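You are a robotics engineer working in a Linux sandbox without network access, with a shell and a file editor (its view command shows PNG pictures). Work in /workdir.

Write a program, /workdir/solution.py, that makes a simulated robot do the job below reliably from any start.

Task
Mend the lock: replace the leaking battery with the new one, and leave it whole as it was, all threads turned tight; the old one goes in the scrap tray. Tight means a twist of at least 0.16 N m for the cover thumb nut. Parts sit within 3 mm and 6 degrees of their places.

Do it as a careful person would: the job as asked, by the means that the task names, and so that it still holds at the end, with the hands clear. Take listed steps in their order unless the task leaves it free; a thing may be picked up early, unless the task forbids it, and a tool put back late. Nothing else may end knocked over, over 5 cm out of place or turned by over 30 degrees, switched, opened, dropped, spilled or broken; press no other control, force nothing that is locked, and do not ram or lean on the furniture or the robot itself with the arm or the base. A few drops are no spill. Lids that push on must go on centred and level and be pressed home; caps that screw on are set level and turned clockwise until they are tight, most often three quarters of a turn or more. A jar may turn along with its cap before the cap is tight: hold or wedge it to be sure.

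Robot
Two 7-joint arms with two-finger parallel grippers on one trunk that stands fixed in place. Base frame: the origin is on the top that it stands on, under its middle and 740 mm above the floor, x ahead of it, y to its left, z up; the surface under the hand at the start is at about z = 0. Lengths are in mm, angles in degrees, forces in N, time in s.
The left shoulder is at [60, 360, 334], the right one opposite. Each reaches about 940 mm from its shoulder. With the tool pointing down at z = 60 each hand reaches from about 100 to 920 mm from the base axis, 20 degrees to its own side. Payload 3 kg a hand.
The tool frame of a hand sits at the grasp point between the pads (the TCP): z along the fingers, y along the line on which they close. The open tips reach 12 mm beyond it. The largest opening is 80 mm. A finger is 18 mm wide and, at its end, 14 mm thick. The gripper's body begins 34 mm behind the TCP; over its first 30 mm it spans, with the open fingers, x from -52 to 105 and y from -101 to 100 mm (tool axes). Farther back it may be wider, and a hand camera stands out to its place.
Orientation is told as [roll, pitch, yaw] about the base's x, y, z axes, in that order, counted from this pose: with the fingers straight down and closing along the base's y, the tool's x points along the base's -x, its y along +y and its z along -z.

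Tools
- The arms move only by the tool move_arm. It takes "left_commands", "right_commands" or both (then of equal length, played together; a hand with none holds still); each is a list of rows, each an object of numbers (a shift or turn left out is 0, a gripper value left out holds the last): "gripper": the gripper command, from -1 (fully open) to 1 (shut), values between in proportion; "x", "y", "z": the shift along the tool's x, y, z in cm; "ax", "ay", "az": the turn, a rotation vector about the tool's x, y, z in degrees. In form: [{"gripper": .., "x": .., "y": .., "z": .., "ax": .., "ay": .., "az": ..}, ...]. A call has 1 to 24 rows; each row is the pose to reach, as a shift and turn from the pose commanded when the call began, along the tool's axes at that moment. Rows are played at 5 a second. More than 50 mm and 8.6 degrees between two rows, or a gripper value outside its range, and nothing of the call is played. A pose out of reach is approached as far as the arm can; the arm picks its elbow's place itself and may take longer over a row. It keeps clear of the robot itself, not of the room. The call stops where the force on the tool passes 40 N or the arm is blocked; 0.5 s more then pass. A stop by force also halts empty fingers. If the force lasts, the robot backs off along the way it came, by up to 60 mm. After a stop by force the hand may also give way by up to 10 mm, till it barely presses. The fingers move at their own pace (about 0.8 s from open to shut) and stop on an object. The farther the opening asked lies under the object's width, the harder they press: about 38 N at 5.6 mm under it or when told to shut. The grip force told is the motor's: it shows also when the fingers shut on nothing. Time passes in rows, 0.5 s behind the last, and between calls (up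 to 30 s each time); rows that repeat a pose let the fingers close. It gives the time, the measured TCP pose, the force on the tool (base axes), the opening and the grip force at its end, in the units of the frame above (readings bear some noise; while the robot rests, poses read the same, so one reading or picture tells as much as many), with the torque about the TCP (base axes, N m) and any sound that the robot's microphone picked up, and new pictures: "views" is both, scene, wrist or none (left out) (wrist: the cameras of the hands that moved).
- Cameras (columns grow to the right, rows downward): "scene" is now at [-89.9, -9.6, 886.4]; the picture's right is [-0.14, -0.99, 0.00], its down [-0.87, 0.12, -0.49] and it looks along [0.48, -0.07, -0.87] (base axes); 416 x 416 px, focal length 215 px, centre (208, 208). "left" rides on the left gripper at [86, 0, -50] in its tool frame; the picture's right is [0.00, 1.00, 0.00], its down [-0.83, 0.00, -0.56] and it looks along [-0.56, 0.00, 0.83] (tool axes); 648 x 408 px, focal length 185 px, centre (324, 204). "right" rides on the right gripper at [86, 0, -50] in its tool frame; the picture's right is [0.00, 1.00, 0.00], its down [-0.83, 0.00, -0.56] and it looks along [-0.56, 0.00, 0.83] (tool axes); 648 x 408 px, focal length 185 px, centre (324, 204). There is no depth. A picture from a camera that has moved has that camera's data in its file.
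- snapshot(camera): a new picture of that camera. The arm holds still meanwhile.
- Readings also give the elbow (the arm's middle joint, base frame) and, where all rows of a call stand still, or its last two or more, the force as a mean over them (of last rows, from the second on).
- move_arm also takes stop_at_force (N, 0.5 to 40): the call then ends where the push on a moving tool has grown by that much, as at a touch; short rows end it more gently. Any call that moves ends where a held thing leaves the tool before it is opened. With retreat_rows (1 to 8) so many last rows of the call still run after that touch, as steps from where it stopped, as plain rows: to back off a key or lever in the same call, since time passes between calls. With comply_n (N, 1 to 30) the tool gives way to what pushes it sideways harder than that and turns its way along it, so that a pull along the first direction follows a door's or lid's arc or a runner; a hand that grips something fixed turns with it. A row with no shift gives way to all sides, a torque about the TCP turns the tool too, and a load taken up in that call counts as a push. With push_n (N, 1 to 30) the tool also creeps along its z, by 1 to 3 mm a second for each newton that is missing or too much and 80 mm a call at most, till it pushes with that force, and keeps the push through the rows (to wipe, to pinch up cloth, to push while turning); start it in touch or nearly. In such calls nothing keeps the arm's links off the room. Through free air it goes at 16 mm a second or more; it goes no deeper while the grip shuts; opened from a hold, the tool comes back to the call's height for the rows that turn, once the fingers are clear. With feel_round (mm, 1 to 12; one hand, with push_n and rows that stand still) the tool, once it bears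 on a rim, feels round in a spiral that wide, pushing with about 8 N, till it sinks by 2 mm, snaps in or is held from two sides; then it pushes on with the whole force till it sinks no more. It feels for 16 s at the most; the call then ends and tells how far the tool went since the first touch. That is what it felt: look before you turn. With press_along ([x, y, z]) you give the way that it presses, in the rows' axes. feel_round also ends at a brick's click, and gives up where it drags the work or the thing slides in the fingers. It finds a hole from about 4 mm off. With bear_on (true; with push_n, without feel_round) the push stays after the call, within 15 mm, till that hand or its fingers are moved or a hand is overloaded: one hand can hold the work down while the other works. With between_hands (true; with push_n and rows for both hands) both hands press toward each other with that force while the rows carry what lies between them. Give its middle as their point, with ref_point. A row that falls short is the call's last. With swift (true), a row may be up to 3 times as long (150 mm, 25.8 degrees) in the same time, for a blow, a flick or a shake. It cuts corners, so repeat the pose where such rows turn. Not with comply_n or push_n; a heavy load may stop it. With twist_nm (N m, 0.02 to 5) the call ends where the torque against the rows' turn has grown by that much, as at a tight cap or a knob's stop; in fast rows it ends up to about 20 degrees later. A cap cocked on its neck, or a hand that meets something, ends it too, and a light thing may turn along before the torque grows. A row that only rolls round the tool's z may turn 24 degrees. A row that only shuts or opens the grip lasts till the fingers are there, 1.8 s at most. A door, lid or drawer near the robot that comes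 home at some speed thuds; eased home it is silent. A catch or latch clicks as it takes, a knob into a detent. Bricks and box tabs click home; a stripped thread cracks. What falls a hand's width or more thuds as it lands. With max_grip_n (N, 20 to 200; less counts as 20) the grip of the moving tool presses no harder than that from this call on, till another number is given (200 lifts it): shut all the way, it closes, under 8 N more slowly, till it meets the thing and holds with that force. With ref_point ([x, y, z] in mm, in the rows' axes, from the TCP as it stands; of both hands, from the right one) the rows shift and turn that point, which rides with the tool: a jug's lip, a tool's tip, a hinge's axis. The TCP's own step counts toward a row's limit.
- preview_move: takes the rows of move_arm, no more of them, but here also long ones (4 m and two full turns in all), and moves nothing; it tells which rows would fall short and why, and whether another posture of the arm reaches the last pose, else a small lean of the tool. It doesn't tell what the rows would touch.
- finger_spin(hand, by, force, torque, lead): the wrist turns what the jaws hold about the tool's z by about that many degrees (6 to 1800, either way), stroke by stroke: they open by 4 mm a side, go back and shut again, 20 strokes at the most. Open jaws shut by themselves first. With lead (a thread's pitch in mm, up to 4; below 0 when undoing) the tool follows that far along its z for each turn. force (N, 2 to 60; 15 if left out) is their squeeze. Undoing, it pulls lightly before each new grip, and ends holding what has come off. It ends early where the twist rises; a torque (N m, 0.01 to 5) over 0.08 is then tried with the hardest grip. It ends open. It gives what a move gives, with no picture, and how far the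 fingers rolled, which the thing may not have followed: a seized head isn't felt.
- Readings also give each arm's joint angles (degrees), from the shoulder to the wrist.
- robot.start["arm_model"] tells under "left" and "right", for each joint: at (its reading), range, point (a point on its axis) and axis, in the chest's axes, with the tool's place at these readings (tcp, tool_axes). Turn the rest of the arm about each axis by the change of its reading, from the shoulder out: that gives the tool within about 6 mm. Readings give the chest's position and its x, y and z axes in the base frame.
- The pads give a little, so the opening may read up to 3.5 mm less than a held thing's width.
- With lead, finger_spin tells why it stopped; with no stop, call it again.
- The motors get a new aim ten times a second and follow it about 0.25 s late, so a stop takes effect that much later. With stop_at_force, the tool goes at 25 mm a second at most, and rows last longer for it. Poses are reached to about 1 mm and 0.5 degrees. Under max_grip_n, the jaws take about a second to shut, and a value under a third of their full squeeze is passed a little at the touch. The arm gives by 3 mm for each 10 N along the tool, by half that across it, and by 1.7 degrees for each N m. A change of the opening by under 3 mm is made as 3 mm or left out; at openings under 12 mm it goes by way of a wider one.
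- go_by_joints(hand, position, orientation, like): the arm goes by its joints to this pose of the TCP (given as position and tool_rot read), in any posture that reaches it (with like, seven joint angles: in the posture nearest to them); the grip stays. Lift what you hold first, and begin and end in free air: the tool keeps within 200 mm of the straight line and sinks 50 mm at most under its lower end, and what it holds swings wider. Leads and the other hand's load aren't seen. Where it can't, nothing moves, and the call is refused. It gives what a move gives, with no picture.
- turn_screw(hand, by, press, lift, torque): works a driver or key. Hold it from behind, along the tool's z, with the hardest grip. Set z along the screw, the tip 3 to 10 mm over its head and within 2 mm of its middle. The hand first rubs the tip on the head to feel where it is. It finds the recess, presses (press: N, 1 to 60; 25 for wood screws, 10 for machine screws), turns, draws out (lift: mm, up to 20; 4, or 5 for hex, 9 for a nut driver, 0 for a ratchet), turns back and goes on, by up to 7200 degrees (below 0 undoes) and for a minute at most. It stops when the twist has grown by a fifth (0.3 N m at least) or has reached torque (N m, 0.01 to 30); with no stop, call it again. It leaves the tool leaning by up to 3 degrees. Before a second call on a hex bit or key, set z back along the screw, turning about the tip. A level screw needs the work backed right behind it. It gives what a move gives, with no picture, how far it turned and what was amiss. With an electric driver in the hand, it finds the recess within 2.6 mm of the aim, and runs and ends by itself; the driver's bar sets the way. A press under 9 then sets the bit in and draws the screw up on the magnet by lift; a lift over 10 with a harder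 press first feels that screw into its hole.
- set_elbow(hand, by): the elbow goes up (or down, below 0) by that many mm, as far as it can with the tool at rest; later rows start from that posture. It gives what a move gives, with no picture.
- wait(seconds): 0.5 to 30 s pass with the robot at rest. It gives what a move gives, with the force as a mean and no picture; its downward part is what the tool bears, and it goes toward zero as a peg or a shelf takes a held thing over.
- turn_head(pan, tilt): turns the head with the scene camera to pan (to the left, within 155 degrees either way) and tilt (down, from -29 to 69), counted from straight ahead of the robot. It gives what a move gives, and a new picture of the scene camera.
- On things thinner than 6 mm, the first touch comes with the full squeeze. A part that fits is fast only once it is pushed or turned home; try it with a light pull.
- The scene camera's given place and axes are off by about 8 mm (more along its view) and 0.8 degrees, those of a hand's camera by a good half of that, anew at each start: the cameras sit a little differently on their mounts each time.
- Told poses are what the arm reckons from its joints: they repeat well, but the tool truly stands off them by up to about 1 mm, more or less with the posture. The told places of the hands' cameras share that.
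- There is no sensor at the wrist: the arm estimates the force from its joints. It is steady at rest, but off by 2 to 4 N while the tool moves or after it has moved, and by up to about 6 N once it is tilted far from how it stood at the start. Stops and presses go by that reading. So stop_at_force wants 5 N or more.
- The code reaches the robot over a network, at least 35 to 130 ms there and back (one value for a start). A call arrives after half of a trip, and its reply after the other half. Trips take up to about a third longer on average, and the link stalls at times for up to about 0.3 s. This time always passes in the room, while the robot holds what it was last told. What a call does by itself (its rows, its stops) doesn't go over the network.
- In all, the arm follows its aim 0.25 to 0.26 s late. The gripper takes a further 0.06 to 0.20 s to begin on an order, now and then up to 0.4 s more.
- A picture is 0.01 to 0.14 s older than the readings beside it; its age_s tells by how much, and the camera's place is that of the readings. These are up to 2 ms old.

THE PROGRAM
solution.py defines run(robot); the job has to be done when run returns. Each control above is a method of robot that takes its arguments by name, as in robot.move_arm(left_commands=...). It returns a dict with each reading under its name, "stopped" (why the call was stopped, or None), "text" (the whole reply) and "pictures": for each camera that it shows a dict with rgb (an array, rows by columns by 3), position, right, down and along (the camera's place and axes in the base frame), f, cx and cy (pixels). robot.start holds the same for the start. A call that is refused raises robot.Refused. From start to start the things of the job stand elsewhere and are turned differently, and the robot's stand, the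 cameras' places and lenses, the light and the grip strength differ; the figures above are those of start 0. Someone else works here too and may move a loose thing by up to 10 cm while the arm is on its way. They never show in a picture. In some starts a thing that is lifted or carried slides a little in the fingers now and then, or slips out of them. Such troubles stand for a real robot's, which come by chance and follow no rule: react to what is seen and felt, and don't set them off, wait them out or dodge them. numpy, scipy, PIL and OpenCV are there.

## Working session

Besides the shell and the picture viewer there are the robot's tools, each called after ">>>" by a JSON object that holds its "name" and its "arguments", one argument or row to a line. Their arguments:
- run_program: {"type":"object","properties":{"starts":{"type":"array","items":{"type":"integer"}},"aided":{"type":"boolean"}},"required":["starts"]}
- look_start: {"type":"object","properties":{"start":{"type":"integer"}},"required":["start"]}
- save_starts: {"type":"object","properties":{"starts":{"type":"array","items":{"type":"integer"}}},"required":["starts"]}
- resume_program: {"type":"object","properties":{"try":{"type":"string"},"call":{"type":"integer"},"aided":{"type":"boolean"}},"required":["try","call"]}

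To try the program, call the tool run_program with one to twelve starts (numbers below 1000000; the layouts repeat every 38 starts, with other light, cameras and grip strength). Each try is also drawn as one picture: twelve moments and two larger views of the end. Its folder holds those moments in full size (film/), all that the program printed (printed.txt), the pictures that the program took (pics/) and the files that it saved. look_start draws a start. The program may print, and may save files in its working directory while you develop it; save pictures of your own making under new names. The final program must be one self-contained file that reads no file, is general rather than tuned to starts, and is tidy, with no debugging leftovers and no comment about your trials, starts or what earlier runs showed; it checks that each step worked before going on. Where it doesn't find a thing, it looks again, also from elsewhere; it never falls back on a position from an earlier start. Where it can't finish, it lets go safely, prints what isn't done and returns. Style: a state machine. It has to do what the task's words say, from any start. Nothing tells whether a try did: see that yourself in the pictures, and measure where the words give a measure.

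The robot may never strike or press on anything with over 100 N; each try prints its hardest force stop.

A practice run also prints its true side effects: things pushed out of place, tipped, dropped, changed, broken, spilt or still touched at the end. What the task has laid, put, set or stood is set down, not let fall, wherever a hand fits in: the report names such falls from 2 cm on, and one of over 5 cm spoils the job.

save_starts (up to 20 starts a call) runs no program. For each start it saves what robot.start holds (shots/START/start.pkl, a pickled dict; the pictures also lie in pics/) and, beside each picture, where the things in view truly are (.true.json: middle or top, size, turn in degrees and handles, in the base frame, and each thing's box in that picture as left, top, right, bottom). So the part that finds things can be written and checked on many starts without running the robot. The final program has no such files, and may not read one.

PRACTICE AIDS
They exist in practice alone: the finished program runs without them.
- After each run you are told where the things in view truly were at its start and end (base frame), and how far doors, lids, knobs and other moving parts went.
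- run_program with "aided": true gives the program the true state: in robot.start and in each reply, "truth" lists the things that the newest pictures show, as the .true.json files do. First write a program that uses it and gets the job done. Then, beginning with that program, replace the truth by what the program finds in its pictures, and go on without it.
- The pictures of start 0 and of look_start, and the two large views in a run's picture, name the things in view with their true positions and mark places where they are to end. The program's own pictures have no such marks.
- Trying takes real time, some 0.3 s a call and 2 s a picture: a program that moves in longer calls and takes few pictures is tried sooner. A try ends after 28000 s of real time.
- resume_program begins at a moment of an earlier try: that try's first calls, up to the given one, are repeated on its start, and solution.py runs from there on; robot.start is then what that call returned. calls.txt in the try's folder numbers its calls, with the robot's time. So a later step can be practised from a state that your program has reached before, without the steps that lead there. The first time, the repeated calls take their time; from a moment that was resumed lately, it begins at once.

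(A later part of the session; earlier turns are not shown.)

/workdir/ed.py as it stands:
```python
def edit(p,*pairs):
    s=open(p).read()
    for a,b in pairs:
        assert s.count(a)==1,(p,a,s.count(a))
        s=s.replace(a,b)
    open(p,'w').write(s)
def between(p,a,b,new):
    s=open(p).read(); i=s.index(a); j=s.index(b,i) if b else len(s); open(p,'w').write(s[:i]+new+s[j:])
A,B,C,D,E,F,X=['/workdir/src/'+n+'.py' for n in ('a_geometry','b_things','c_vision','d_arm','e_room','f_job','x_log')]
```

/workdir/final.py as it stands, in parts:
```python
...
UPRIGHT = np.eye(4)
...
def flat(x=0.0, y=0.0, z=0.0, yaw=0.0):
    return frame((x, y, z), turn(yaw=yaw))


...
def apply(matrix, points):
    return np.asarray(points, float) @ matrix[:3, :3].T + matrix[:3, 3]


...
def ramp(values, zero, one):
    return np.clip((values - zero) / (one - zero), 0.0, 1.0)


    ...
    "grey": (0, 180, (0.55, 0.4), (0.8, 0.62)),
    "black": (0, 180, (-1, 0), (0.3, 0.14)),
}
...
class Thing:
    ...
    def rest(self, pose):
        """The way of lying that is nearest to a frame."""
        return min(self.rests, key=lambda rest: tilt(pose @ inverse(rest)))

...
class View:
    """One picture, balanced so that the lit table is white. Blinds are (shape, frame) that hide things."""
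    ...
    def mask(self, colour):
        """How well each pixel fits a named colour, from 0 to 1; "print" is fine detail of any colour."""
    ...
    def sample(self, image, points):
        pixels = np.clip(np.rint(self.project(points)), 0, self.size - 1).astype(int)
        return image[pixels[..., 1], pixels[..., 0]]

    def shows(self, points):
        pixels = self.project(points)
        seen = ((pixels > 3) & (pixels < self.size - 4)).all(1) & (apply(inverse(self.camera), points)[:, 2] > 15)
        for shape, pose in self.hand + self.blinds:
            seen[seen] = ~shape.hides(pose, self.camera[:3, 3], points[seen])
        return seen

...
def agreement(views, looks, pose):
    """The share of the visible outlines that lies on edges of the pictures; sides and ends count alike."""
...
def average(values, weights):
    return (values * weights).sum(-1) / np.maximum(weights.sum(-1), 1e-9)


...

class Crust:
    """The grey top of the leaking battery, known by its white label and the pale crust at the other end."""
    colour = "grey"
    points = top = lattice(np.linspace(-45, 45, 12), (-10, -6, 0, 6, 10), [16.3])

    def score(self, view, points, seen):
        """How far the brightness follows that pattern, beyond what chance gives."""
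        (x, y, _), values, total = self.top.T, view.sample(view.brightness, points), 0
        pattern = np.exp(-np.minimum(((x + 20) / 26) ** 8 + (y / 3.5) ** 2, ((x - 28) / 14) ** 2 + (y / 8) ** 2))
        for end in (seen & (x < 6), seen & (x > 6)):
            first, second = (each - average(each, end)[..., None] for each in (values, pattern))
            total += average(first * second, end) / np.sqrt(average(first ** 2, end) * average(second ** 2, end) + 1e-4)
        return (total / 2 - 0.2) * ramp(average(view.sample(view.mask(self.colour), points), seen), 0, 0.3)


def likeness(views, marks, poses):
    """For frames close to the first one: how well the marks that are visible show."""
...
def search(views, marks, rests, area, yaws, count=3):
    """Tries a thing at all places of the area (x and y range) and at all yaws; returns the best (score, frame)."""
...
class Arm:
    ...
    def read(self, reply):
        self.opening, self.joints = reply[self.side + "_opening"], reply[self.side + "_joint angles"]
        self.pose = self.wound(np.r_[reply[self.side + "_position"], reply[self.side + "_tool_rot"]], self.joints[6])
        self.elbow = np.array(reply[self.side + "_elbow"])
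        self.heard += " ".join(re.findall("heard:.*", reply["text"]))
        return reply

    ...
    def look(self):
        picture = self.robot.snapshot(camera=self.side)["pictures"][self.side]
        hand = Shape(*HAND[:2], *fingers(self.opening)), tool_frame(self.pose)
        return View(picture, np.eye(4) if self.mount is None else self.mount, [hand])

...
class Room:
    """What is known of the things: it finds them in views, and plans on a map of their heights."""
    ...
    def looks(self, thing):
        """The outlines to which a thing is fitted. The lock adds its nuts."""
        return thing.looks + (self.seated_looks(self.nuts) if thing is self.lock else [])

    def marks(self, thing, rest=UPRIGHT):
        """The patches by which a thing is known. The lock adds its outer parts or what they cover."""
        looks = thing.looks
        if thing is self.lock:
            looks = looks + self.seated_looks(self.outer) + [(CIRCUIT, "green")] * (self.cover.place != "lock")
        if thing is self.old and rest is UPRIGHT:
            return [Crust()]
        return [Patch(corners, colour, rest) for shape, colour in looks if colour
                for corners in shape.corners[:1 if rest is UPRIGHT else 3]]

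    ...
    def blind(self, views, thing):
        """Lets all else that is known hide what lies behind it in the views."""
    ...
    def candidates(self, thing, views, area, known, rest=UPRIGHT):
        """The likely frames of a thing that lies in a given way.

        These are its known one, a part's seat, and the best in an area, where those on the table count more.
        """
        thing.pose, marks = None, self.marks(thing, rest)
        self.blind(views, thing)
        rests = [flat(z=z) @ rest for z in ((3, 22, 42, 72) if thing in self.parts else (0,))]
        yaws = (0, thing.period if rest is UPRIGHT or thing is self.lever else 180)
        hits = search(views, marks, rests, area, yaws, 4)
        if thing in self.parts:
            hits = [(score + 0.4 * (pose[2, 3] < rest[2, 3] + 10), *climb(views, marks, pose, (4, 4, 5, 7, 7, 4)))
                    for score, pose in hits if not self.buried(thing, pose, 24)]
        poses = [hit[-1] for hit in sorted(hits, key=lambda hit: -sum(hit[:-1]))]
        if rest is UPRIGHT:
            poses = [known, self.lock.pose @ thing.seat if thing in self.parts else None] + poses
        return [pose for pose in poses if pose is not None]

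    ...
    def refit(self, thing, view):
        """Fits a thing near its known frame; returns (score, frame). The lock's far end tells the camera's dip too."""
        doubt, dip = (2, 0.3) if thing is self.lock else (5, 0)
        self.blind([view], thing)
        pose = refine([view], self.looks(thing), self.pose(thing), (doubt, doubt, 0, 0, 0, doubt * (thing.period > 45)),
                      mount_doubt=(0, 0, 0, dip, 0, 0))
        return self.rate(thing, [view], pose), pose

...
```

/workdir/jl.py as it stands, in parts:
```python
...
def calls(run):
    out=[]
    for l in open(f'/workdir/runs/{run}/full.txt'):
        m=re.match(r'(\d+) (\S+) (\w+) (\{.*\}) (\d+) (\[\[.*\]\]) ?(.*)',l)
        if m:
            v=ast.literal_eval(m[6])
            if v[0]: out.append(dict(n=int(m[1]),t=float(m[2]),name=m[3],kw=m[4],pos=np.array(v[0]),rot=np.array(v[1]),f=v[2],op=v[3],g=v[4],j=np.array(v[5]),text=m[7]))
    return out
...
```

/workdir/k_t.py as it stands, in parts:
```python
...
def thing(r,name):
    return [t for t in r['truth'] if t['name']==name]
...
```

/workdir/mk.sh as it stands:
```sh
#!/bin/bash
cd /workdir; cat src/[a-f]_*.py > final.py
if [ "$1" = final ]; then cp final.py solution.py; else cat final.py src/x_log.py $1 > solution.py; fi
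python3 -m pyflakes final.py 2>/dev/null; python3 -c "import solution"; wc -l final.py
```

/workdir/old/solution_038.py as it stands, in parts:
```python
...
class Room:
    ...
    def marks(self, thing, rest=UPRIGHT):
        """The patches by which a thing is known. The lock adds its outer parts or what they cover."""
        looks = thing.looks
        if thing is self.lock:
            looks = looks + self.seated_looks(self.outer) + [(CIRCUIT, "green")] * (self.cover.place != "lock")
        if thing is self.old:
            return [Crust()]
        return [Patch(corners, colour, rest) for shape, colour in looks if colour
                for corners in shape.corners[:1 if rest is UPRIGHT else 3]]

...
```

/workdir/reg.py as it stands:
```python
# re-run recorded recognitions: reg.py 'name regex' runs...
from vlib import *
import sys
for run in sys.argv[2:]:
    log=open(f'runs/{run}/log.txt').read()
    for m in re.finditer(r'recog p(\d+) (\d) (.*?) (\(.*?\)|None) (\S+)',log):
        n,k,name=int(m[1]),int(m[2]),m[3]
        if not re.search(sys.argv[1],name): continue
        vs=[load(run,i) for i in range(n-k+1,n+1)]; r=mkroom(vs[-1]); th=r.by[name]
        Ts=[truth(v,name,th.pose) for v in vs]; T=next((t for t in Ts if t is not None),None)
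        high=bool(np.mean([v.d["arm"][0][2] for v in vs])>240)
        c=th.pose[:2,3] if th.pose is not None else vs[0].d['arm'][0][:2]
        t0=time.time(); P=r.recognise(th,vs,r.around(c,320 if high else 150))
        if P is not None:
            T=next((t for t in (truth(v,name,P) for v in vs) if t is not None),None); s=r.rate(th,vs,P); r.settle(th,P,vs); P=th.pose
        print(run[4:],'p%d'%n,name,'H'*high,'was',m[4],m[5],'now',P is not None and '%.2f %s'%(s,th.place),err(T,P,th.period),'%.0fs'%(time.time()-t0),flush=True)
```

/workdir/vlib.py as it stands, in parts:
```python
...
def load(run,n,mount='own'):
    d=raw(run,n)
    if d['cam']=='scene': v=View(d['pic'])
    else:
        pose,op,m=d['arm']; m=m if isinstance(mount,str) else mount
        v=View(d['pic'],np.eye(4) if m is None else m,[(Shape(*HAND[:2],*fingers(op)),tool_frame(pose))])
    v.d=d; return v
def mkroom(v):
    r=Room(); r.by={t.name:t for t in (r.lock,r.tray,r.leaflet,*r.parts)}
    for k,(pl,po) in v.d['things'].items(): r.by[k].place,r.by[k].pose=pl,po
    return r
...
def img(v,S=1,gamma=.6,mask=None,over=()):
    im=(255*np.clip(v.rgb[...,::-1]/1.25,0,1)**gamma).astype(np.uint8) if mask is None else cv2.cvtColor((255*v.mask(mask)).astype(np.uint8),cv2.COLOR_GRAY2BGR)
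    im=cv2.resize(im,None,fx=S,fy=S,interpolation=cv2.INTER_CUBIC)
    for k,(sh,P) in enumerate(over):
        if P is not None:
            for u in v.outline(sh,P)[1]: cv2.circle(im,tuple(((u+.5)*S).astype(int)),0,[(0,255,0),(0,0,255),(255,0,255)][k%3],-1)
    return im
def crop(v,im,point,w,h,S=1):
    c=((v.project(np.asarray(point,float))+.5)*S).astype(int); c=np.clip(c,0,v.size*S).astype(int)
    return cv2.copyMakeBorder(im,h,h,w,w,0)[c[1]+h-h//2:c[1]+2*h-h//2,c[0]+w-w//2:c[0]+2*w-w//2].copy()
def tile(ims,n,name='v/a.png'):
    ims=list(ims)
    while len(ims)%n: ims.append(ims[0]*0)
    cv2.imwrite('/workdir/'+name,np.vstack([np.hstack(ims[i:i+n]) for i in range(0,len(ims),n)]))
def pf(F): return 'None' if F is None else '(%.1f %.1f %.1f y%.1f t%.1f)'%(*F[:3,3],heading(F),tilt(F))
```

```bash
cd /workdir; cut -c1-150 runs/043_start18/log.txt | grep -v -E "refit p[0-9]+ (clamp|near nut|far nut|lock|thumb|lever|cover|scrap|new)|goal|set_elbow|lock" | head -130
```

```text
   0.0 #0 FIND old battery l
 933.7 #11    recog p3 3 old battery (319.2 358.4 52.4 y163.0 t90.0) 0.73 23.9s
 933.7 #11    settle old battery loose t90 ERR 8.6 1.8 52.2 y4.1 tilt 90
 977.2 #27    calib p6 3 (379.5 -132.1 0.0 y-82.3 t0.0) ERR 0.1 0.5 0.0 y-0.3 tilt 0 mount [-0.8 -2.2  0. ] 1.3s
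 977.2 #27 REACH old battery r
 977.2 #28    grip c1 [326, 364, 88, 0, -32, 131] rest t90
 984.4 #33 GRASP old battery r
 989.4 #36 LIFT old battery r
 989.4 #37    held p8 0.33 d 0.0 -7.4 a-0.0 op 16.8 ERR -8.4 -2.5 52.1 y8.3 tilt 90
 990.8 #38 LAY old battery r
1003.4 #46    held p9 0.74 d 0.0 0.6 a-0.0 op 16.8 ERR -0.6 8.8 20.2 y0.0 tilt 90
1007.9 #48    touch z21.7
1007.9 #48 RELEASE old battery r
1012.0 #52 STEP DONE edge
1012.0 #52 FIND old battery r
1023.5 #64    recog p13 3 old battery (394.8 -406.8 14.8 y-9.5 t91.0) 0.69 27.3s
1023.5 #64    settle old battery loose t90 ERR 0.5 8.7 14.9 y-0.5 tilt 90
1023.5 #64 REACH old battery r
1056.0 #68    refit p14 old battery 0.10 moved (-0.8 0.0 0.7 y-0.0 t0.2) ERR -0.3 8.0 14.9 y-0.7 tilt 90
1056.0 #68    TROUBLE the old battery is not where it should be
1056.0 #68 RECOVER old battery r
1099.6 #96 FIND old battery r
1110.5 #108    recog p20 3 old battery (394.9 -406.8 14.6 y-9.5 t90.9) 0.71 30.7s
1110.5 #108    settle old battery loose t90 ERR 0.6 8.6 14.9 y-0.5 tilt 90
1110.5 #108 REACH old battery r
1145.6 #112    refit p21 old battery 0.14 moved (-1.4 0.0 0.9 y-0.0 t0.3) ERR -0.8 7.7 14.9 y-0.8 tilt 90
1145.6 #112    TROUBLE the old battery is not where it should be
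1145.6 #112 RECOVER old battery r
1188.3 #140 FIND old battery r
1201.1 #154    recog p27 3 old battery (394.9 -406.8 14.6 y-9.5 t90.9) 0.73 33.3s
1201.1 #154    settle old battery loose t90 ERR 0.5 8.7 14.9 y-0.5 tilt 90
1201.1 #154 REACH old battery r
1236.2 #158    refit p28 old battery 0.28 moved (-1.0 0.0 0.9 y-0.0 t0.2) ERR -0.5 7.8 14.9 y-0.7 tilt 90
1236.2 #158 GRASP old battery r
1241.3 #161 LIFT old battery r
1241.3 #162    held p29 0.42 d 0.0 -1.2 a1.5 op 16.8 ERR -0.1 8.4 15.0 y-0.4 tilt 90
1242.9 #163 DISCARD old battery r
1252.5 #170    held p30 0.66 d 3.2 -1.4 a1.3 op 16.8 ERR 0.4 8.3 14.9 y0.0 tilt 90
1257.5 #172    touch z20.4
1257.5 #172 RELEASE old battery r
1260.6 #175    refit p31 old battery 0.52 moved (2.6 -0.0 1.4 y-0.0 t0.1) ERR -1.0 7.3 14.8 y-0.1 tilt 90
1260.6 #175 STEP DONE test
1260.6 #175 REACH old battery r
1262.3 #178    refit p32 old battery 0.25 moved (-0.2 0.0 -0.0 y-0.0 t0.2) ERR -1.1 7.3 14.8 y0.0 tilt 90
1262.3 #178    TROUBLE the old battery is not where it should be
1262.3 #178 RECOVER old battery r
1300.2 #204 FIND old battery l
1313.3 #218    recog p38 3 old battery (273.3 149.7 19.1 y118.2 t90.7) 0.74 25.3s
1313.3 #218    settle old battery tray t91 ERR -1.6 8.4 15.1 y0.2 tilt 90
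1349.6 #223 REACH old battery r
1356.4 #229    refit p39 old battery 0.49 moved (0.3 0.0 0.9 y0.0 t0.2) ERR -1.2 7.5 15.1 y0.1 tilt 90
1356.4 #229 GRASP old battery r
1361.4 #232 LIFT old battery r
1361.4 #233    held p40 0.10 d 0.3 -1.4 a1.4 op 16.8 ERR 0.1 8.6 15.0 y0.0 tilt 90
1361.4 #233    TROUBLE it is not between the fingers as it should be
1361.4 #233 RECOVER old battery r
1400.5 #259 FIND old battery l
1413.6 #273    recog p46 3 old battery (276.6 151.2 19.1 y119.0 t91.4) 0.73 29.1s
1413.6 #273    settle old battery tray t91 ERR -0.7 8.8 15.1 y1.0 tilt 90
1453.6 #278 REACH old battery r
1458.6 #282    refit p47 old battery 0.25 moved (0.5 0.0 1.0 y0.0 t0.2) ERR -0.2 7.7 15.1 y0.8 tilt 90
1458.6 #282 GRASP old battery r
1465.0 #286 LIFT old battery r
1465.0 #287    held p48 0.24 d -1.4 -1.6 a0.8 op 16.8 ERR -2.1 8.8 15.2 y0.2 tilt 91
1465.0 #287    TROUBLE it is not between the fingers as it should be
1465.0 #287 RECOVER old battery r
1503.5 #311 FIND old battery l
1516.6 #325    recog p54 3 old battery (277.2 151.1 19.3 y119.9 t90.9) 0.78 30.3s
1516.6 #325    settle old battery tray t91 ERR -1.0 8.3 15.3 y0.9 tilt 90
1516.6 #325 REACH old battery l
1551.1 #329    refit p55 old battery 0.78 moved (0.6 0.0 1.0 y-0.0 t0.2) ERR -0.4 7.3 15.3 y1.1 tilt 90
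1551.1 #329 GRASP old battery l
1556.4 #332 LIFT old battery l
1556.4 #333    held p56 0.30 d 0.1 -1.9 a1.1 op 16.8 ERR -1.1 8.9 15.2 y-0.1 tilt 91
1558.2 #334 LAY old battery l
1563.8 #338    held p57 0.66 d 1.3 -1.9 a1.7 op 16.8 ERR -1.3 7.8 15.3 y0.2 tilt 90
1569.2 #340    touch z16.6
1569.2 #340 RELEASE old battery l
1571.9 #343    refit p58 old battery 0.00 moved (-1.0 0.0 -0.9 y0.0 t0.2) ERR -1.0 8.0 14.9 y0.5 tilt 90
1571.9 #343    TROUBLE the old battery is not where it should be
1571.9 #343 RECOVER old battery l
1586.1 #358 FIND old battery l
1599.3 #370    recog p64 3 old battery None False 33.7s
1599.3 #370 FIND old battery l
1639.5 #381    recog p67 3 old battery (587.3 -219.7 95.1 y-110.5 t152.4) 0.63 58.5s
1679.6 #387 FIND old battery r
1692.5 #401    recog p70 3 old battery (561.8 -262.3 40.1 y90.2 t83.8) 0.88 21.4s
1692.5 #401    settle old battery loose t84 ERR 301.8 -103.3 40.1 y-89.8 tilt 90
1725.2 #406 REACH old battery l
1732.2 #410    ! move_arm stopped in row 14 (left hand): the force on the tool passed its limit at 40 N (the readings are from after the stop); the co
1732.2 #410    TROUBLE the left arm stopped: stopped in row 14 (left hand): the force on the tool passed its limit at 40 N (the readings are from afte
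1732.2 #410 RECOVER old battery l
1750.5 #428 REACH old battery l
1759.7 #431    ! move_arm stopped in row 20 (left hand): the force on the tool passed its limit at 40 N (the readings are from after the stop); the co
1759.7 #431    TROUBLE the left arm stopped: stopped in row 20 (left hand): the force on the tool passed its limit at 40 N (the readings are from afte
1759.7 #431 RECOVER old battery l
1791.1 #451 REACH old battery r
1795.4 #454    ! move_arm stopped in row 17 (right hand): the force on the tool passed its limit at 40 N (the readings are from after the stop); the c
1795.4 #454    TROUBLE the right arm stopped: stopped in row 17 (right hand): the force on the tool passed its limit at 40 N (the readings are from af
1795.4 #454 RECOVER old battery r
1838.5 #481 REACH old battery r
1842.7 #484    ! move_arm stopped in row 17 (right hand): the force on the tool passed its limit at 40 N (the readings are from after the stop); the c
1842.7 #484    TROUBLE the right arm stopped: stopped in row 17 (right hand): the force on the tool passed its limit at 40 N (the readings are from af
1842.7 #484 RECOVER old battery r
1879.0 #508 REACH old battery l
1887.4 #515    refit p83 old battery 0.60 moved (0.5 -0.1 1.4 y-0.1 t0.8) ERR 303.3 -102.8 40.1 y89.5 tilt 90
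1887.4 #515 GRASP old battery l
1888.8 #516    ! move_arm stopped in row 3 (left hand): the force on the tool passed its limit at 45 N (the readings are from after the stop); the com
1888.8 #516    TROUBLE the left arm stopped: stopped in row 3 (left hand): the force on the tool passed its limit at 45 N (the readings are from after
1888.8 #516 RECOVER old battery l
1925.6 #542 REACH old battery r
1931.6 #548    refit p87 old battery 0.06 moved (-1.1 0.0 -0.4 y0.0 t0.3) ERR 302.8 -103.9 40.1 y89.8 tilt 90
1931.6 #548    TROUBLE the old battery is not where it should be
1931.6 #548 RECOVER old battery r
1973.0 #575 FIND old battery r
1986.1 #589    recog p93 3 old battery None False 25.0s
1986.1 #589 FIND old battery r
2021.0 #600    recog p96 3 old battery (264.1 -154.4 17.4 y-1.9 t82.2) 0.88 48.7s
2058.4 #604 FIND old battery l
2073.6 #618    recog p99 3 old battery None False 26.3s
2107.4 #621 FIND old battery l
2119.9 #633    recog p102 3 old battery None False 51.1s
2119.9 #633 FIND old battery l
2160.0 #645    recog p105 3 old battery None False 59.0s
2160.0 #645 FIND old battery l
2202.3 #658    recog p108 3 old battery (264.6 -144.0 27.7 y-0.3 t127.6) 0.84 42.1s
2202.3 #658 FIND old battery l
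2245.0 #670    recog p111 3 old battery None False 33.4s
2245.0 #670 FIND old battery l
2286.9 #683    recog p114 3 old battery None False 53.4s
```

```bash
cd /workdir && cat > q34.py <<'E'
from vlib import *
ims=[]
P=mkroom(load('043_start18',71)).old.pose; Q=mkroom(load('043_start18',62)).old.pose
for n,F in ((68,P),(69,P),(70,P),(62,Q),(63,Q),(64,Q)):
    v=load('043_start18',n); r=mkroom(v); v.blinds=[]
    ims.append(img(v,over=[(r.old.shape,F)]))
print(pf(r.leaflet.pose))
tile(ims,3)
E
python3 q34.py
```

```text
(641.9 -78.9 -0.0 y-82.0 t0.0)
```

View /workdir/v/a.png

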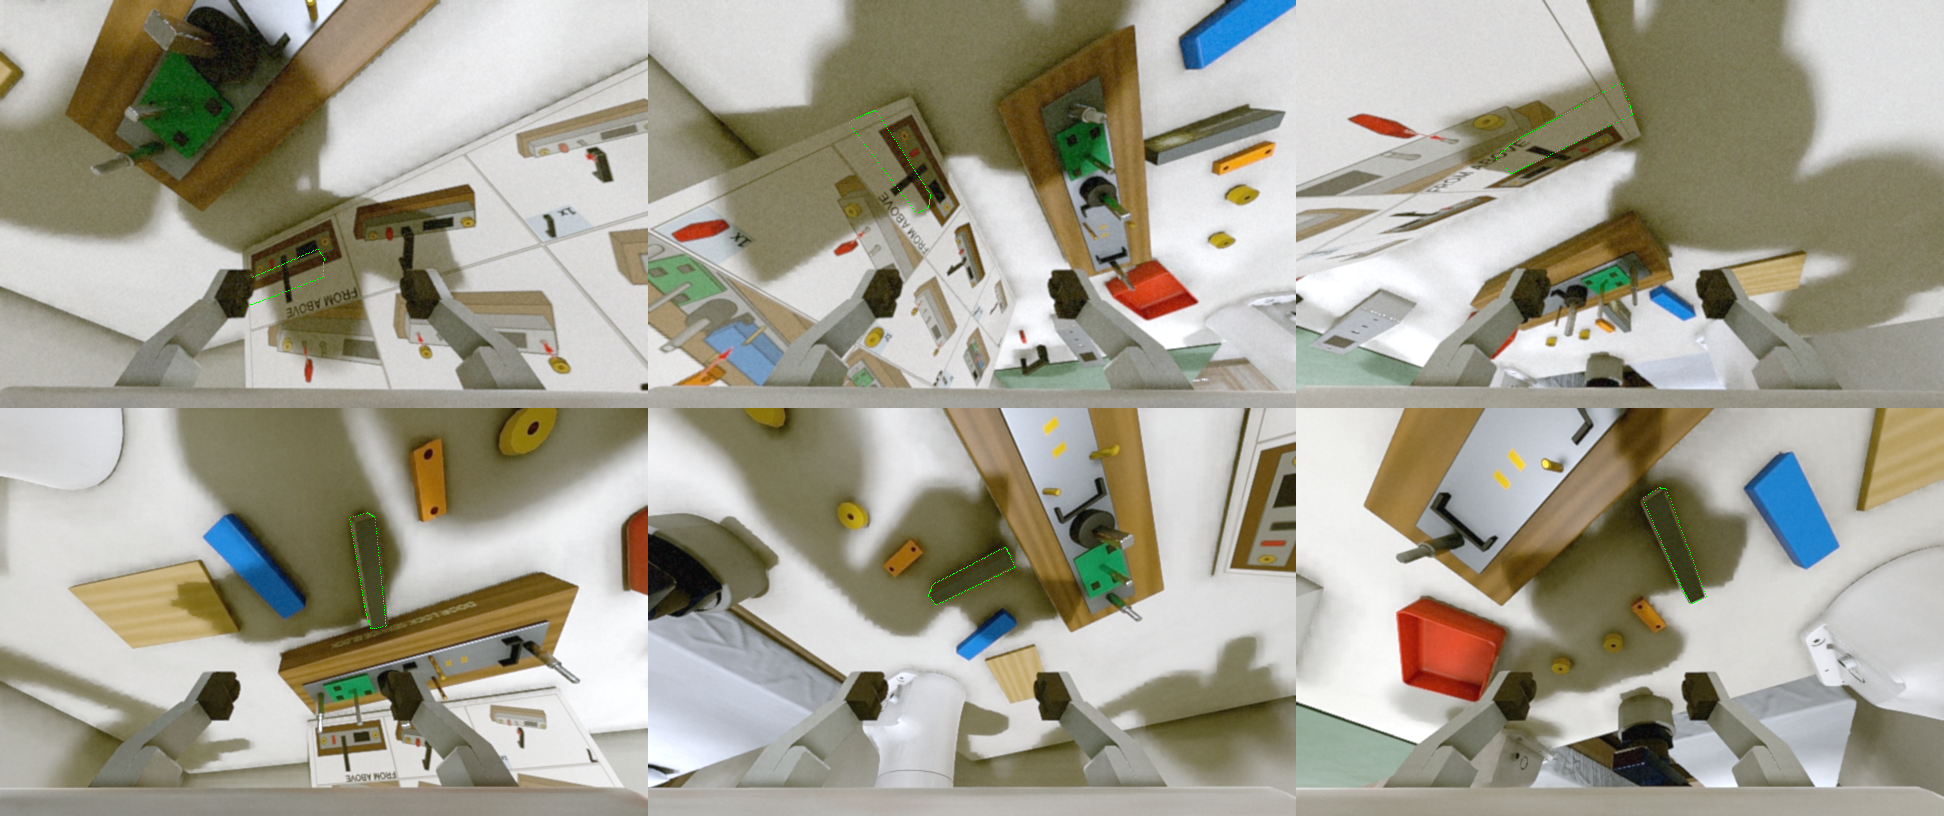

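```bash
cd /workdir && python3 - <<'E'
from ed import *
edit(C,('''class Crust:
''','''class Shade(Patch):
    """A plain face of the leaking battery. Shadows have its colour too, so it is known by being darker."""

    def score(self, view, points, seen):
        top, high, low = np.split(view.sample(view.brightness, points), [25, 41], -1)
        lighter = np.clip(np.maximum(high, low) - average(top, seen[:25])[..., None], -0.5, 0.5)
        grey = view.sample(view.mask(self.colour), points[..., :25, :])
        return average(lighter, seen[25:41]) * average(grey, seen[:25]) * ramp(seen[:25].mean(), 0.2, 0.6)


class Crust:
'''))
edit(E,
('''        if thing is self.old and rest is UPRIGHT:
            return [Crust()]''','''        if thing is self.old:
            return [Crust() if rest is UPRIGHT else Shade(thing.shape.corners[0], "grey", rest)]'''),
('''        rests = [flat(z=z) @ rest for z in ((3, 22, 42, 72) if thing in self.parts else (0,))]
''','''        on_others = thing in self.parts and (thing is not self.old or rest is UPRIGHT)
        rests = [flat(z=z) @ rest for z in ((3, 22, 42, 72) if on_others else (0,))]
'''))
E
./mk.sh; cat > q35.py <<'E'
# hover / held checks of the toppled old battery, and full recognitions, on recorded pictures
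from vlib import *
import sys
for run in ('041_start18','043_start18'):
    log=open(f'runs/{run}/log.txt').read(); row=[]
    for m in re.finditer(r'refit p(\d+) old battery (\S+) .*ERR (\S+) .* tilt (\d+)',log):
        if int(m[4])<45: continue
        v=load(run,int(m[1])); r=mkroom(v)
        row.append('p%s %s>%.2f%s'%(m[1],m[2],r.refit(r.old,v)[0],'(false)'*(abs(float(m[3]))>50)))
    print(run,*row)
E
OMP_NUM_THREADS=1 python3 q35.py; (OMP_NUM_THREADS=1 timeout 500 python3 reg.py 'old battery' 043_start18 > /tmp/rA.txt 2>&1 &) ; OMP_NUM_THREADS=1 timeout 500 python3 reg.py 'old battery' 037_start108 036_start88 035_start88 032_start58 > /tmp/rB.txt 2>&1; sleep 5; cut -c1-170 /tmp/rA.txt /tmp/rB.txt
```

```text
1750 final.py
041_start18 p39 0.00>0.17 p46 0.07>0.22 p53 0.00>0.21 p60 0.13>0.19 p68 0.00>0.10 p75 0.00>0.18 p82 0.00>0.27 p89 0.00>0.13 p96 0.00>0.10 p103 0.00>0.11 p110 0.00>0.19 p117 0.00>0.23 p124 0.00>0.20
043_start18 p14 0.10>0.07 p21 0.14>0.08 p28 0.28>0.14 p31 0.52>0.21 p32 0.25>0.11 p39 0.49>0.20 p47 0.25>0.10 p55 0.78>0.40 p58 0.00>0.04 p83 0.60>0.04(false) p87 0.06>0.01(false)
start18 p3 old battery  was (319.2 358.4 52.4 y163.0 t90.0) 0.73 now 0.73 loose 8.6 1.8 52.2 y4.1 t90 23s
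start18 p13 old battery  was (394.8 -406.8 14.8 y-9.5 t91.0) 0.69 now False None 25s
start18 p20 old battery  was (394.9 -406.8 14.6 y-9.5 t90.9) 0.71 now False None 27s
start18 p27 old battery  was (394.9 -406.8 14.6 y-9.5 t90.9) 0.73 now False None 35s
start18 p38 old battery  was (273.3 149.7 19.1 y118.2 t90.7) 0.74 now 0.68 tray -1.6 8.4 15.1 y0.2 t91 24s
start18 p46 old battery  was (276.6 151.2 19.1 y119.0 t91.4) 0.73 now 0.73 tray -0.7 8.8 15.1 y1.0 t91 29s
start18 p54 old battery  was (277.2 151.1 19.3 y119.9 t90.9) 0.78 now 0.78 tray -1.0 8.3 15.3 y0.9 t91 29s
start18 p64 old battery  was None False now False None 35s
start18 p67 old battery H was (587.3 -219.7 95.1 y-110.5 t152.4) 0.63 now False None 57s
start18 p70 old battery  was (561.8 -262.3 40.1 y90.2 t83.8) 0.88 now False None 18s
start18 p93 old battery  was None False now False None 21s
start18 p96 old battery H was (264.1 -154.4 17.4 y-1.9 t82.2) 0.88 now 0.88 loose 10.3 3.7 19.2 y2.1 t82 46s
start18 p99 old battery  was None False now False None 24s
start18 p102 old battery H was None False now False None 39s
start18 p105 old battery H was None False now False None 43s
start108 p48 old battery  was None False now False None 30s
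start108 p51 old battery H was (201.3 -67.0 39.6 y-53.9 t13.0) 0.54 now 0.54 loose -0.0 -3.4 -1.4 y0.1 t13 42s
start108 p54 old battery  was None False now False None 28s
start108 p57 old battery H was None False now False None 45s
start108 p60 old battery H was (204.0 -64.2 40.6 y-54.5 t3.2) 0.7 now 0.70 lock -0.7 0.5 -0.4 y-0.5 t3 55s
start108 p63 old battery  was None False now False None 30s
start108 p66 old battery H was None False now False None 51s
start108 p69 old battery H was (203.7 -64.0 41.7 y-54.4 t1.4) 0.63 now 0.63 lock -1.0 0.3 0.7 y-0.4 t1 47s
start108 p72 old battery  was None False now False None 30s
start108 p75 old battery H was (198.0 -67.6 45.9 y-54.2 t13.7) 0.51 now 0.51 loose -1.4 -6.4 4.9 y-0.2 t14 35s
start108 p78 old battery  was None False now False None 21s
start108 p81 old battery H was (197.6 -68.0 47.3 y-54.8 t12.4) 0.51 now 0.51 loose -1.3 -6.9 6.3 y-0.8 t12 34s
start108 p84 old battery  was None False now False None 23s
```

```bash
cd /workdir && cat > q36.py <<'E'
from vlib import *
ims=[]
for ns,src in (((11,12,13,14),14),((36,37,38,39),39),((58,62,63,64),62),((68,69,70,83),71)):
    P=mkroom(load('043_start18',src)).old.pose
    for n in ns:
        v=load('043_start18',n); r=mkroom(v); r.old.pose=P; r.blind([v],r.old)
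        mk=r.marks(r.old,r.old.rest(P))[0]; pts=apply(P,mk.points); seen=v.shows(pts)
        top,high,low=np.split(v.sample(v.brightness,pts),[25,41])
        print(n,'agree %.2f body %.2f'%(agreement([v],r.old.looks,P),agreement([v],r.old.looks[:1],P)),'colour %.2f'%likeness([v],[mk],P[None])[0],'seen %.1f'%seen[:25].mean(),'top %.2f ring %.2f'%(top.mean(),np.maximum(high,low).mean()),'grey %.2f sat %.2f'%(v.sample(v.mask('grey'),pts[:25]).mean(),v.sample(v.saturation,pts[:25]).mean()))
        ims.append(crop(v,img(v,2,over=[(r.old.shape,P)]),apply(P,[0,0,8]),400,300,2))
tile(ims[:12],4)
E
python3 q36.py
```

```text
11 agree 0.70 body 0.85 colour 0.05 seen 1.0 top -1.70 ring -1.08 grey 0.11 sat 0.57
12 agree 0.56 body 0.68 colour 0.17 seen 1.0 top -1.47 ring -0.69 grey 0.45 sat 0.40
13 agree 0.78 body 0.77 colour 0.33 seen 1.0 top -0.64 ring -0.26 grey 0.98 sat 0.06
14 agree 0.36 body 0.45 colour 0.04 seen 1.0 top -1.82 ring -0.69 grey 0.09 sat 0.59
36 agree 0.57 body 0.77 colour 0.27 seen 1.0 top -1.52 ring -1.13 grey 0.80 sat 0.27
37 agree 0.95 body 0.96 colour 0.24 seen 1.0 top -1.32 ring -0.96 grey 1.00 sat 0.16
38 agree 0.66 body 0.68 colour 0.32 seen 1.0 top -1.51 ring -0.72 grey 0.73 sat 0.39
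39 agree 0.42 body 0.60 colour 0.01 seen 1.0 top -2.07 ring -1.20 grey 0.03 sat 0.60
58 agree 0.39 body 0.23 colour 0.02 seen 1.0 top -2.06 ring -1.06 grey 0.05 sat 0.60
62 agree 0.52 body 0.44 colour 0.02 seen 1.0 top -1.81 ring -1.30 grey 0.05 sat 0.57
63 agree 0.43 body 0.47 colour 0.02 seen 1.0 top -1.90 ring -1.23 grey 0.05 sat 0.58
64 agree 0.38 body 0.57 colour 0.01 seen 1.0 top -2.03 ring -1.05 grey 0.04 sat 0.59
68 agree 0.00 body 0.00 colour -0.13 seen 0.4 top -0.78 ring -1.44 grey 0.73 sat 0.31
69 agree 1.00 body 1.00 colour -0.11 seen 0.4 top -0.92 ring -0.88 grey 0.83 sat 0.40
70 agree 0.87 body 0.87 colour -0.04 seen 0.4 top -1.02 ring -0.97 grey 0.75 sat 0.43
83 agree 0.25 body 0.25 colour 0.09 seen 0.4 top -1.51 ring -0.89 grey 0.39 sat 0.54
```

View /workdir/v/a.png

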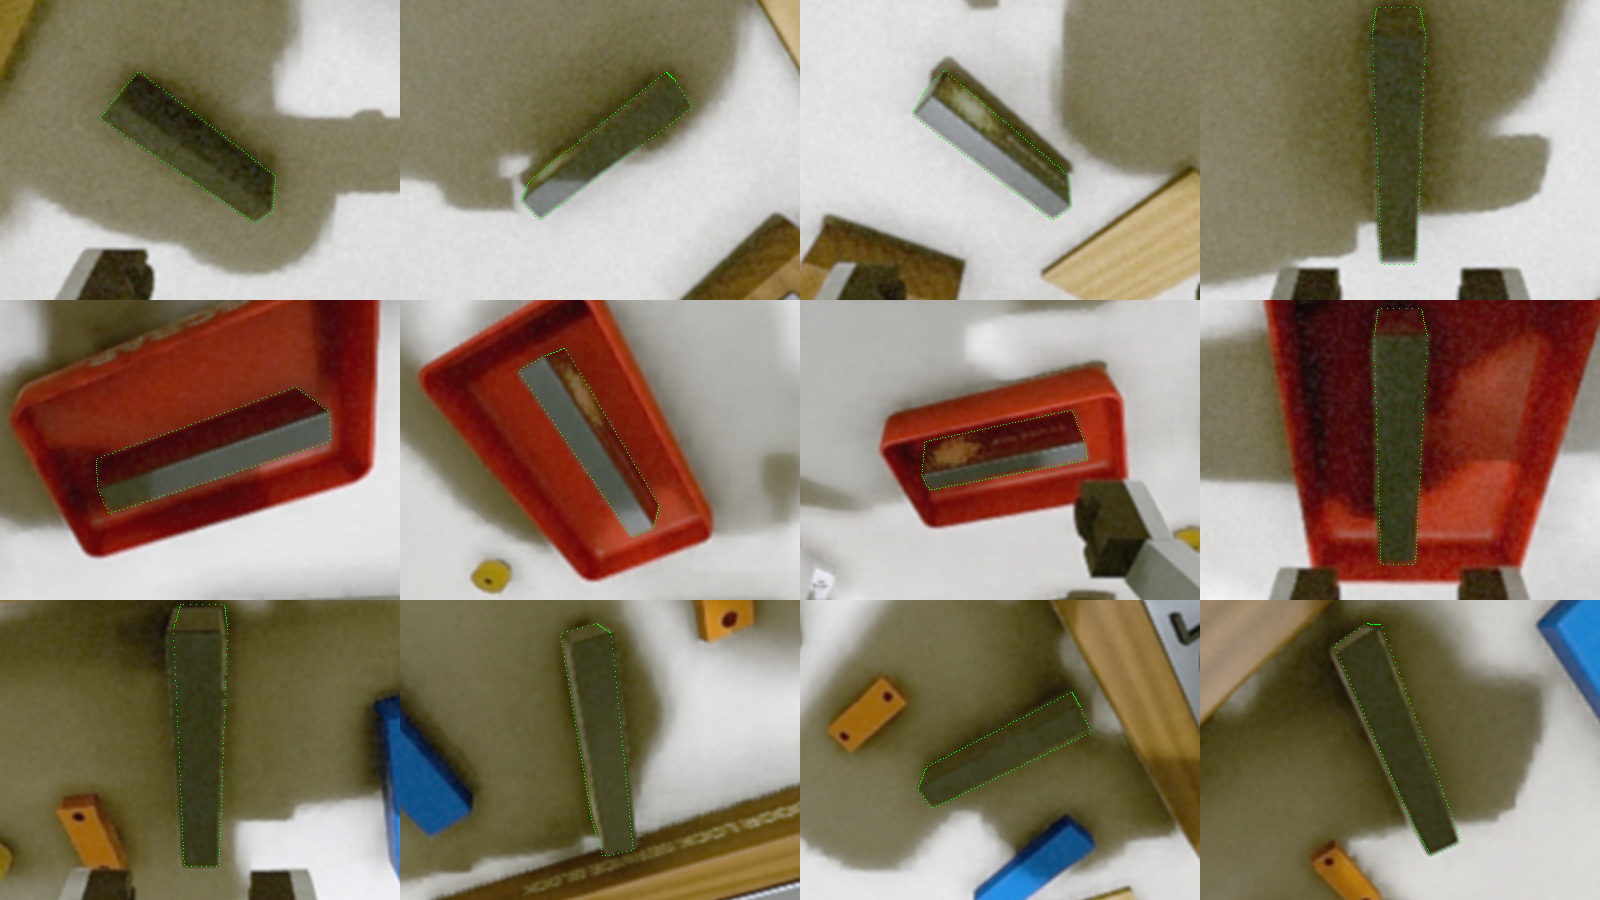

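```bash
cd /workdir && python3 - <<'E'
from ed import *
edit(B,('''    "black": (0, 180''','''    "drab": (0, 180, (0.8, 0.65), (0.8, 0.62)),
    "black": (0, 180'''))
edit(C,('''        grey = view.sample(view.mask(self.colour), points[..., :25, :])
        return average(lighter, seen[25:41]) * average(grey, seen[:25])''','''        drab = view.sample(view.mask(self.colour), points[..., :25, :])
        return average(lighter, seen[25:41]) * average(drab, seen[:25])'''),
('''    colour = "grey"
''','''    colour = "drab"
'''))
edit(E,('Shade(thing.shape.corners[0], "grey", rest)','Shade(thing.shape.corners[0], "drab", rest)'))
E
./mk.sh; OMP_NUM_THREADS=1 python3 q35.py; (OMP_NUM_THREADS=1 timeout 540 python3 reg.py 'old battery' 043_start18 > /tmp/rA.txt 2>&1 &) ; OMP_NUM_THREADS=1 timeout 540 python3 reg.py 'old battery' $(ls runs | grep -E '_start(88|58)$' | grep -E '^03') 037_start108 > /tmp/rB.txt 2>&1; sleep 3; cut -c1-170 /tmp/rA.txt /tmp/rB.txt
```

```text
1751 final.py
041_start18 p39 0.00>0.56 p46 0.07>0.48 p53 0.00>0.55 p60 0.13>0.54 p68 0.00>0.75 p75 0.00>0.73 p82 0.00>0.79 p89 0.00>0.84 p96 0.00>0.75 p103 0.00>0.77 p110 0.00>0.76 p117 0.00>0.79 p124 0.00>0.81
043_start18 p14 0.10>0.49 p21 0.14>0.41 p28 0.28>0.53 p31 0.52>0.63 p32 0.25>0.63 p39 0.49>0.68 p47 0.25>0.58 p55 0.78>0.78 p58 0.00>0.78 p83 0.60>0.05(false) p87 0.06>0.12(false)
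start18 p3 old battery  was (319.2 358.4 52.4 y163.0 t90.0) 0.73 now 0.73 loose 8.6 1.8 52.2 y4.1 t90 28s
start18 p13 old battery  was (394.8 -406.8 14.8 y-9.5 t91.0) 0.69 now 0.69 loose 0.5 8.7 14.9 y-0.5 t90 27s
start18 p20 old battery  was (394.9 -406.8 14.6 y-9.5 t90.9) 0.71 now 0.71 loose 0.6 8.6 14.9 y-0.5 t90 30s
start18 p27 old battery  was (394.9 -406.8 14.6 y-9.5 t90.9) 0.73 now 0.73 loose 0.5 8.7 14.9 y-0.5 t90 36s
start18 p38 old battery  was (273.3 149.7 19.1 y118.2 t90.7) 0.74 now 0.74 tray -1.6 8.4 15.1 y0.2 t91 27s
start18 p46 old battery  was (276.6 151.2 19.1 y119.0 t91.4) 0.73 now 0.73 tray -0.7 8.8 15.1 y1.0 t91 29s
start18 p54 old battery  was (277.2 151.1 19.3 y119.9 t90.9) 0.78 now 0.78 tray -1.0 8.3 15.3 y0.9 t91 27s
start18 p64 old battery  was None False now 0.58 loose -0.7 7.7 14.9 y0.8 t90 32s
start18 p67 old battery H was (587.3 -219.7 95.1 y-110.5 t152.4) 0.63 now 0.62 loose -0.3 6.8 14.9 y1.0 t90 57s
start18 p70 old battery  was (561.8 -262.3 40.1 y90.2 t83.8) 0.88 now False None 23s
start18 p93 old battery  was None False now False None 22s
start18 p96 old battery H was (264.1 -154.4 17.4 y-1.9 t82.2) 0.88 now 0.88 loose 4.0 4.7 17.3 y-1.8 t82 46s
start18 p99 old battery  was None False now False None 29s
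start18 p102 old battery H was None False now False None 48s
start18 p105 old battery H was None False now False None 48s
start58 p55 old battery  was (445.7 -402.0 -0.4 y115.1 t3.7) 0.78 now 0.78 table -0.8 0.8 0.0 y-0.9 t0 32s
start88 p49 old battery  was (234.8 -77.4 42.9 y-116.6 t3.5) 0.55 now 0.55 loose -0.5 1.8 1.9 y1.4 t3 32s
start88 p57 old battery  was (233.6 -78.1 40.5 y-117.4 t1.6) 0.64 now 0.64 lock 0.3 -0.3 -0.5 y0.6 t2 33s
start108 p48 old battery  was None False now False None 29s
start108 p51 old battery H was (201.3 -67.0 39.6 y-53.9 t13.0) 0.54 now 0.54 loose -0.0 -3.4 -1.4 y0.1 t13 39s
start108 p54 old battery  was None False now False None 24s
start108 p57 old battery H was None False now False None 38s
start108 p60 old battery H was (204.0 -64.2 40.6 y-54.5 t3.2) 0.7 now 0.70 lock -0.7 0.5 -0.4 y-0.5 t3 44s
start108 p63 old battery  was None False now False None 25s
start108 p66 old battery H was None False now False None 45s
start108 p69 old battery H was (203.7 -64.0 41.7 y-54.4 t1.4) 0.63 now 0.63 lock -1.0 0.3 0.7 y-0.4 t1 49s
start108 p72 old battery  was None False now False None 30s
start108 p75 old battery H was (198.0 -67.6 45.9 y-54.2 t13.7) 0.51 now 0.51 loose -1.4 -6.4 4.9 y-0.2 t14 47s
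start108 p78 old battery  was None False now False None 29s
```

```bash
cd /workdir && python3 - <<'E'
import glob,os
pics=[os.path.basename(f) for f in sorted(glob.glob('runs/038_start119/pics/*.png')) if 'scene' not in f and not os.path.basename(f).startswith('000')]
snaps=[l.split() for l in open('runs/038_start119/calls.txt') if 'snapshot' in l]
print(len(pics),len(snaps),snaps[pics.index('416_left.png')])
from vlib import *
import json
vs=[]
for n in (408,412,416):
    p=json.load(open(f'runs/038_start119/pics/{n}_left.json')); p['rgb']=cv2.imread(f'runs/038_start119/pics/{n}_left.png')[...,::-1]; vs.append(View(p))
r=Room()
for t in (r.knob,r.nuts[0]):
    print(t.name,[(round(s,2),pf(P)) for s,P in search(vs,r.marks(t),[UPRIGHT],((60,260),(-250,120)),(0,t.period))])
E
```

```text
140 140 ['372', '621.7', 's', 'snapshot']
thumb turn [(np.float64(0.8), '(95.0 -105.0 0.0 y60.0 t0.0)'), (np.float64(0.69), '(95.0 -105.0 0.0 y120.0 t0.0)'), (np.float64(0.66), '(95.0 -105.0 0.0 y0.0 t0.0)')]
far nut [(np.float64(0.57), '(170.0 45.0 0.0 y40.0 t0.0)'), (np.float64(0.43), '(175.0 35.0 0.0 y20.0 t0.0)'), (np.float64(0.41), '(165.0 55.0 0.0 y20.0 t0.0)')]
```

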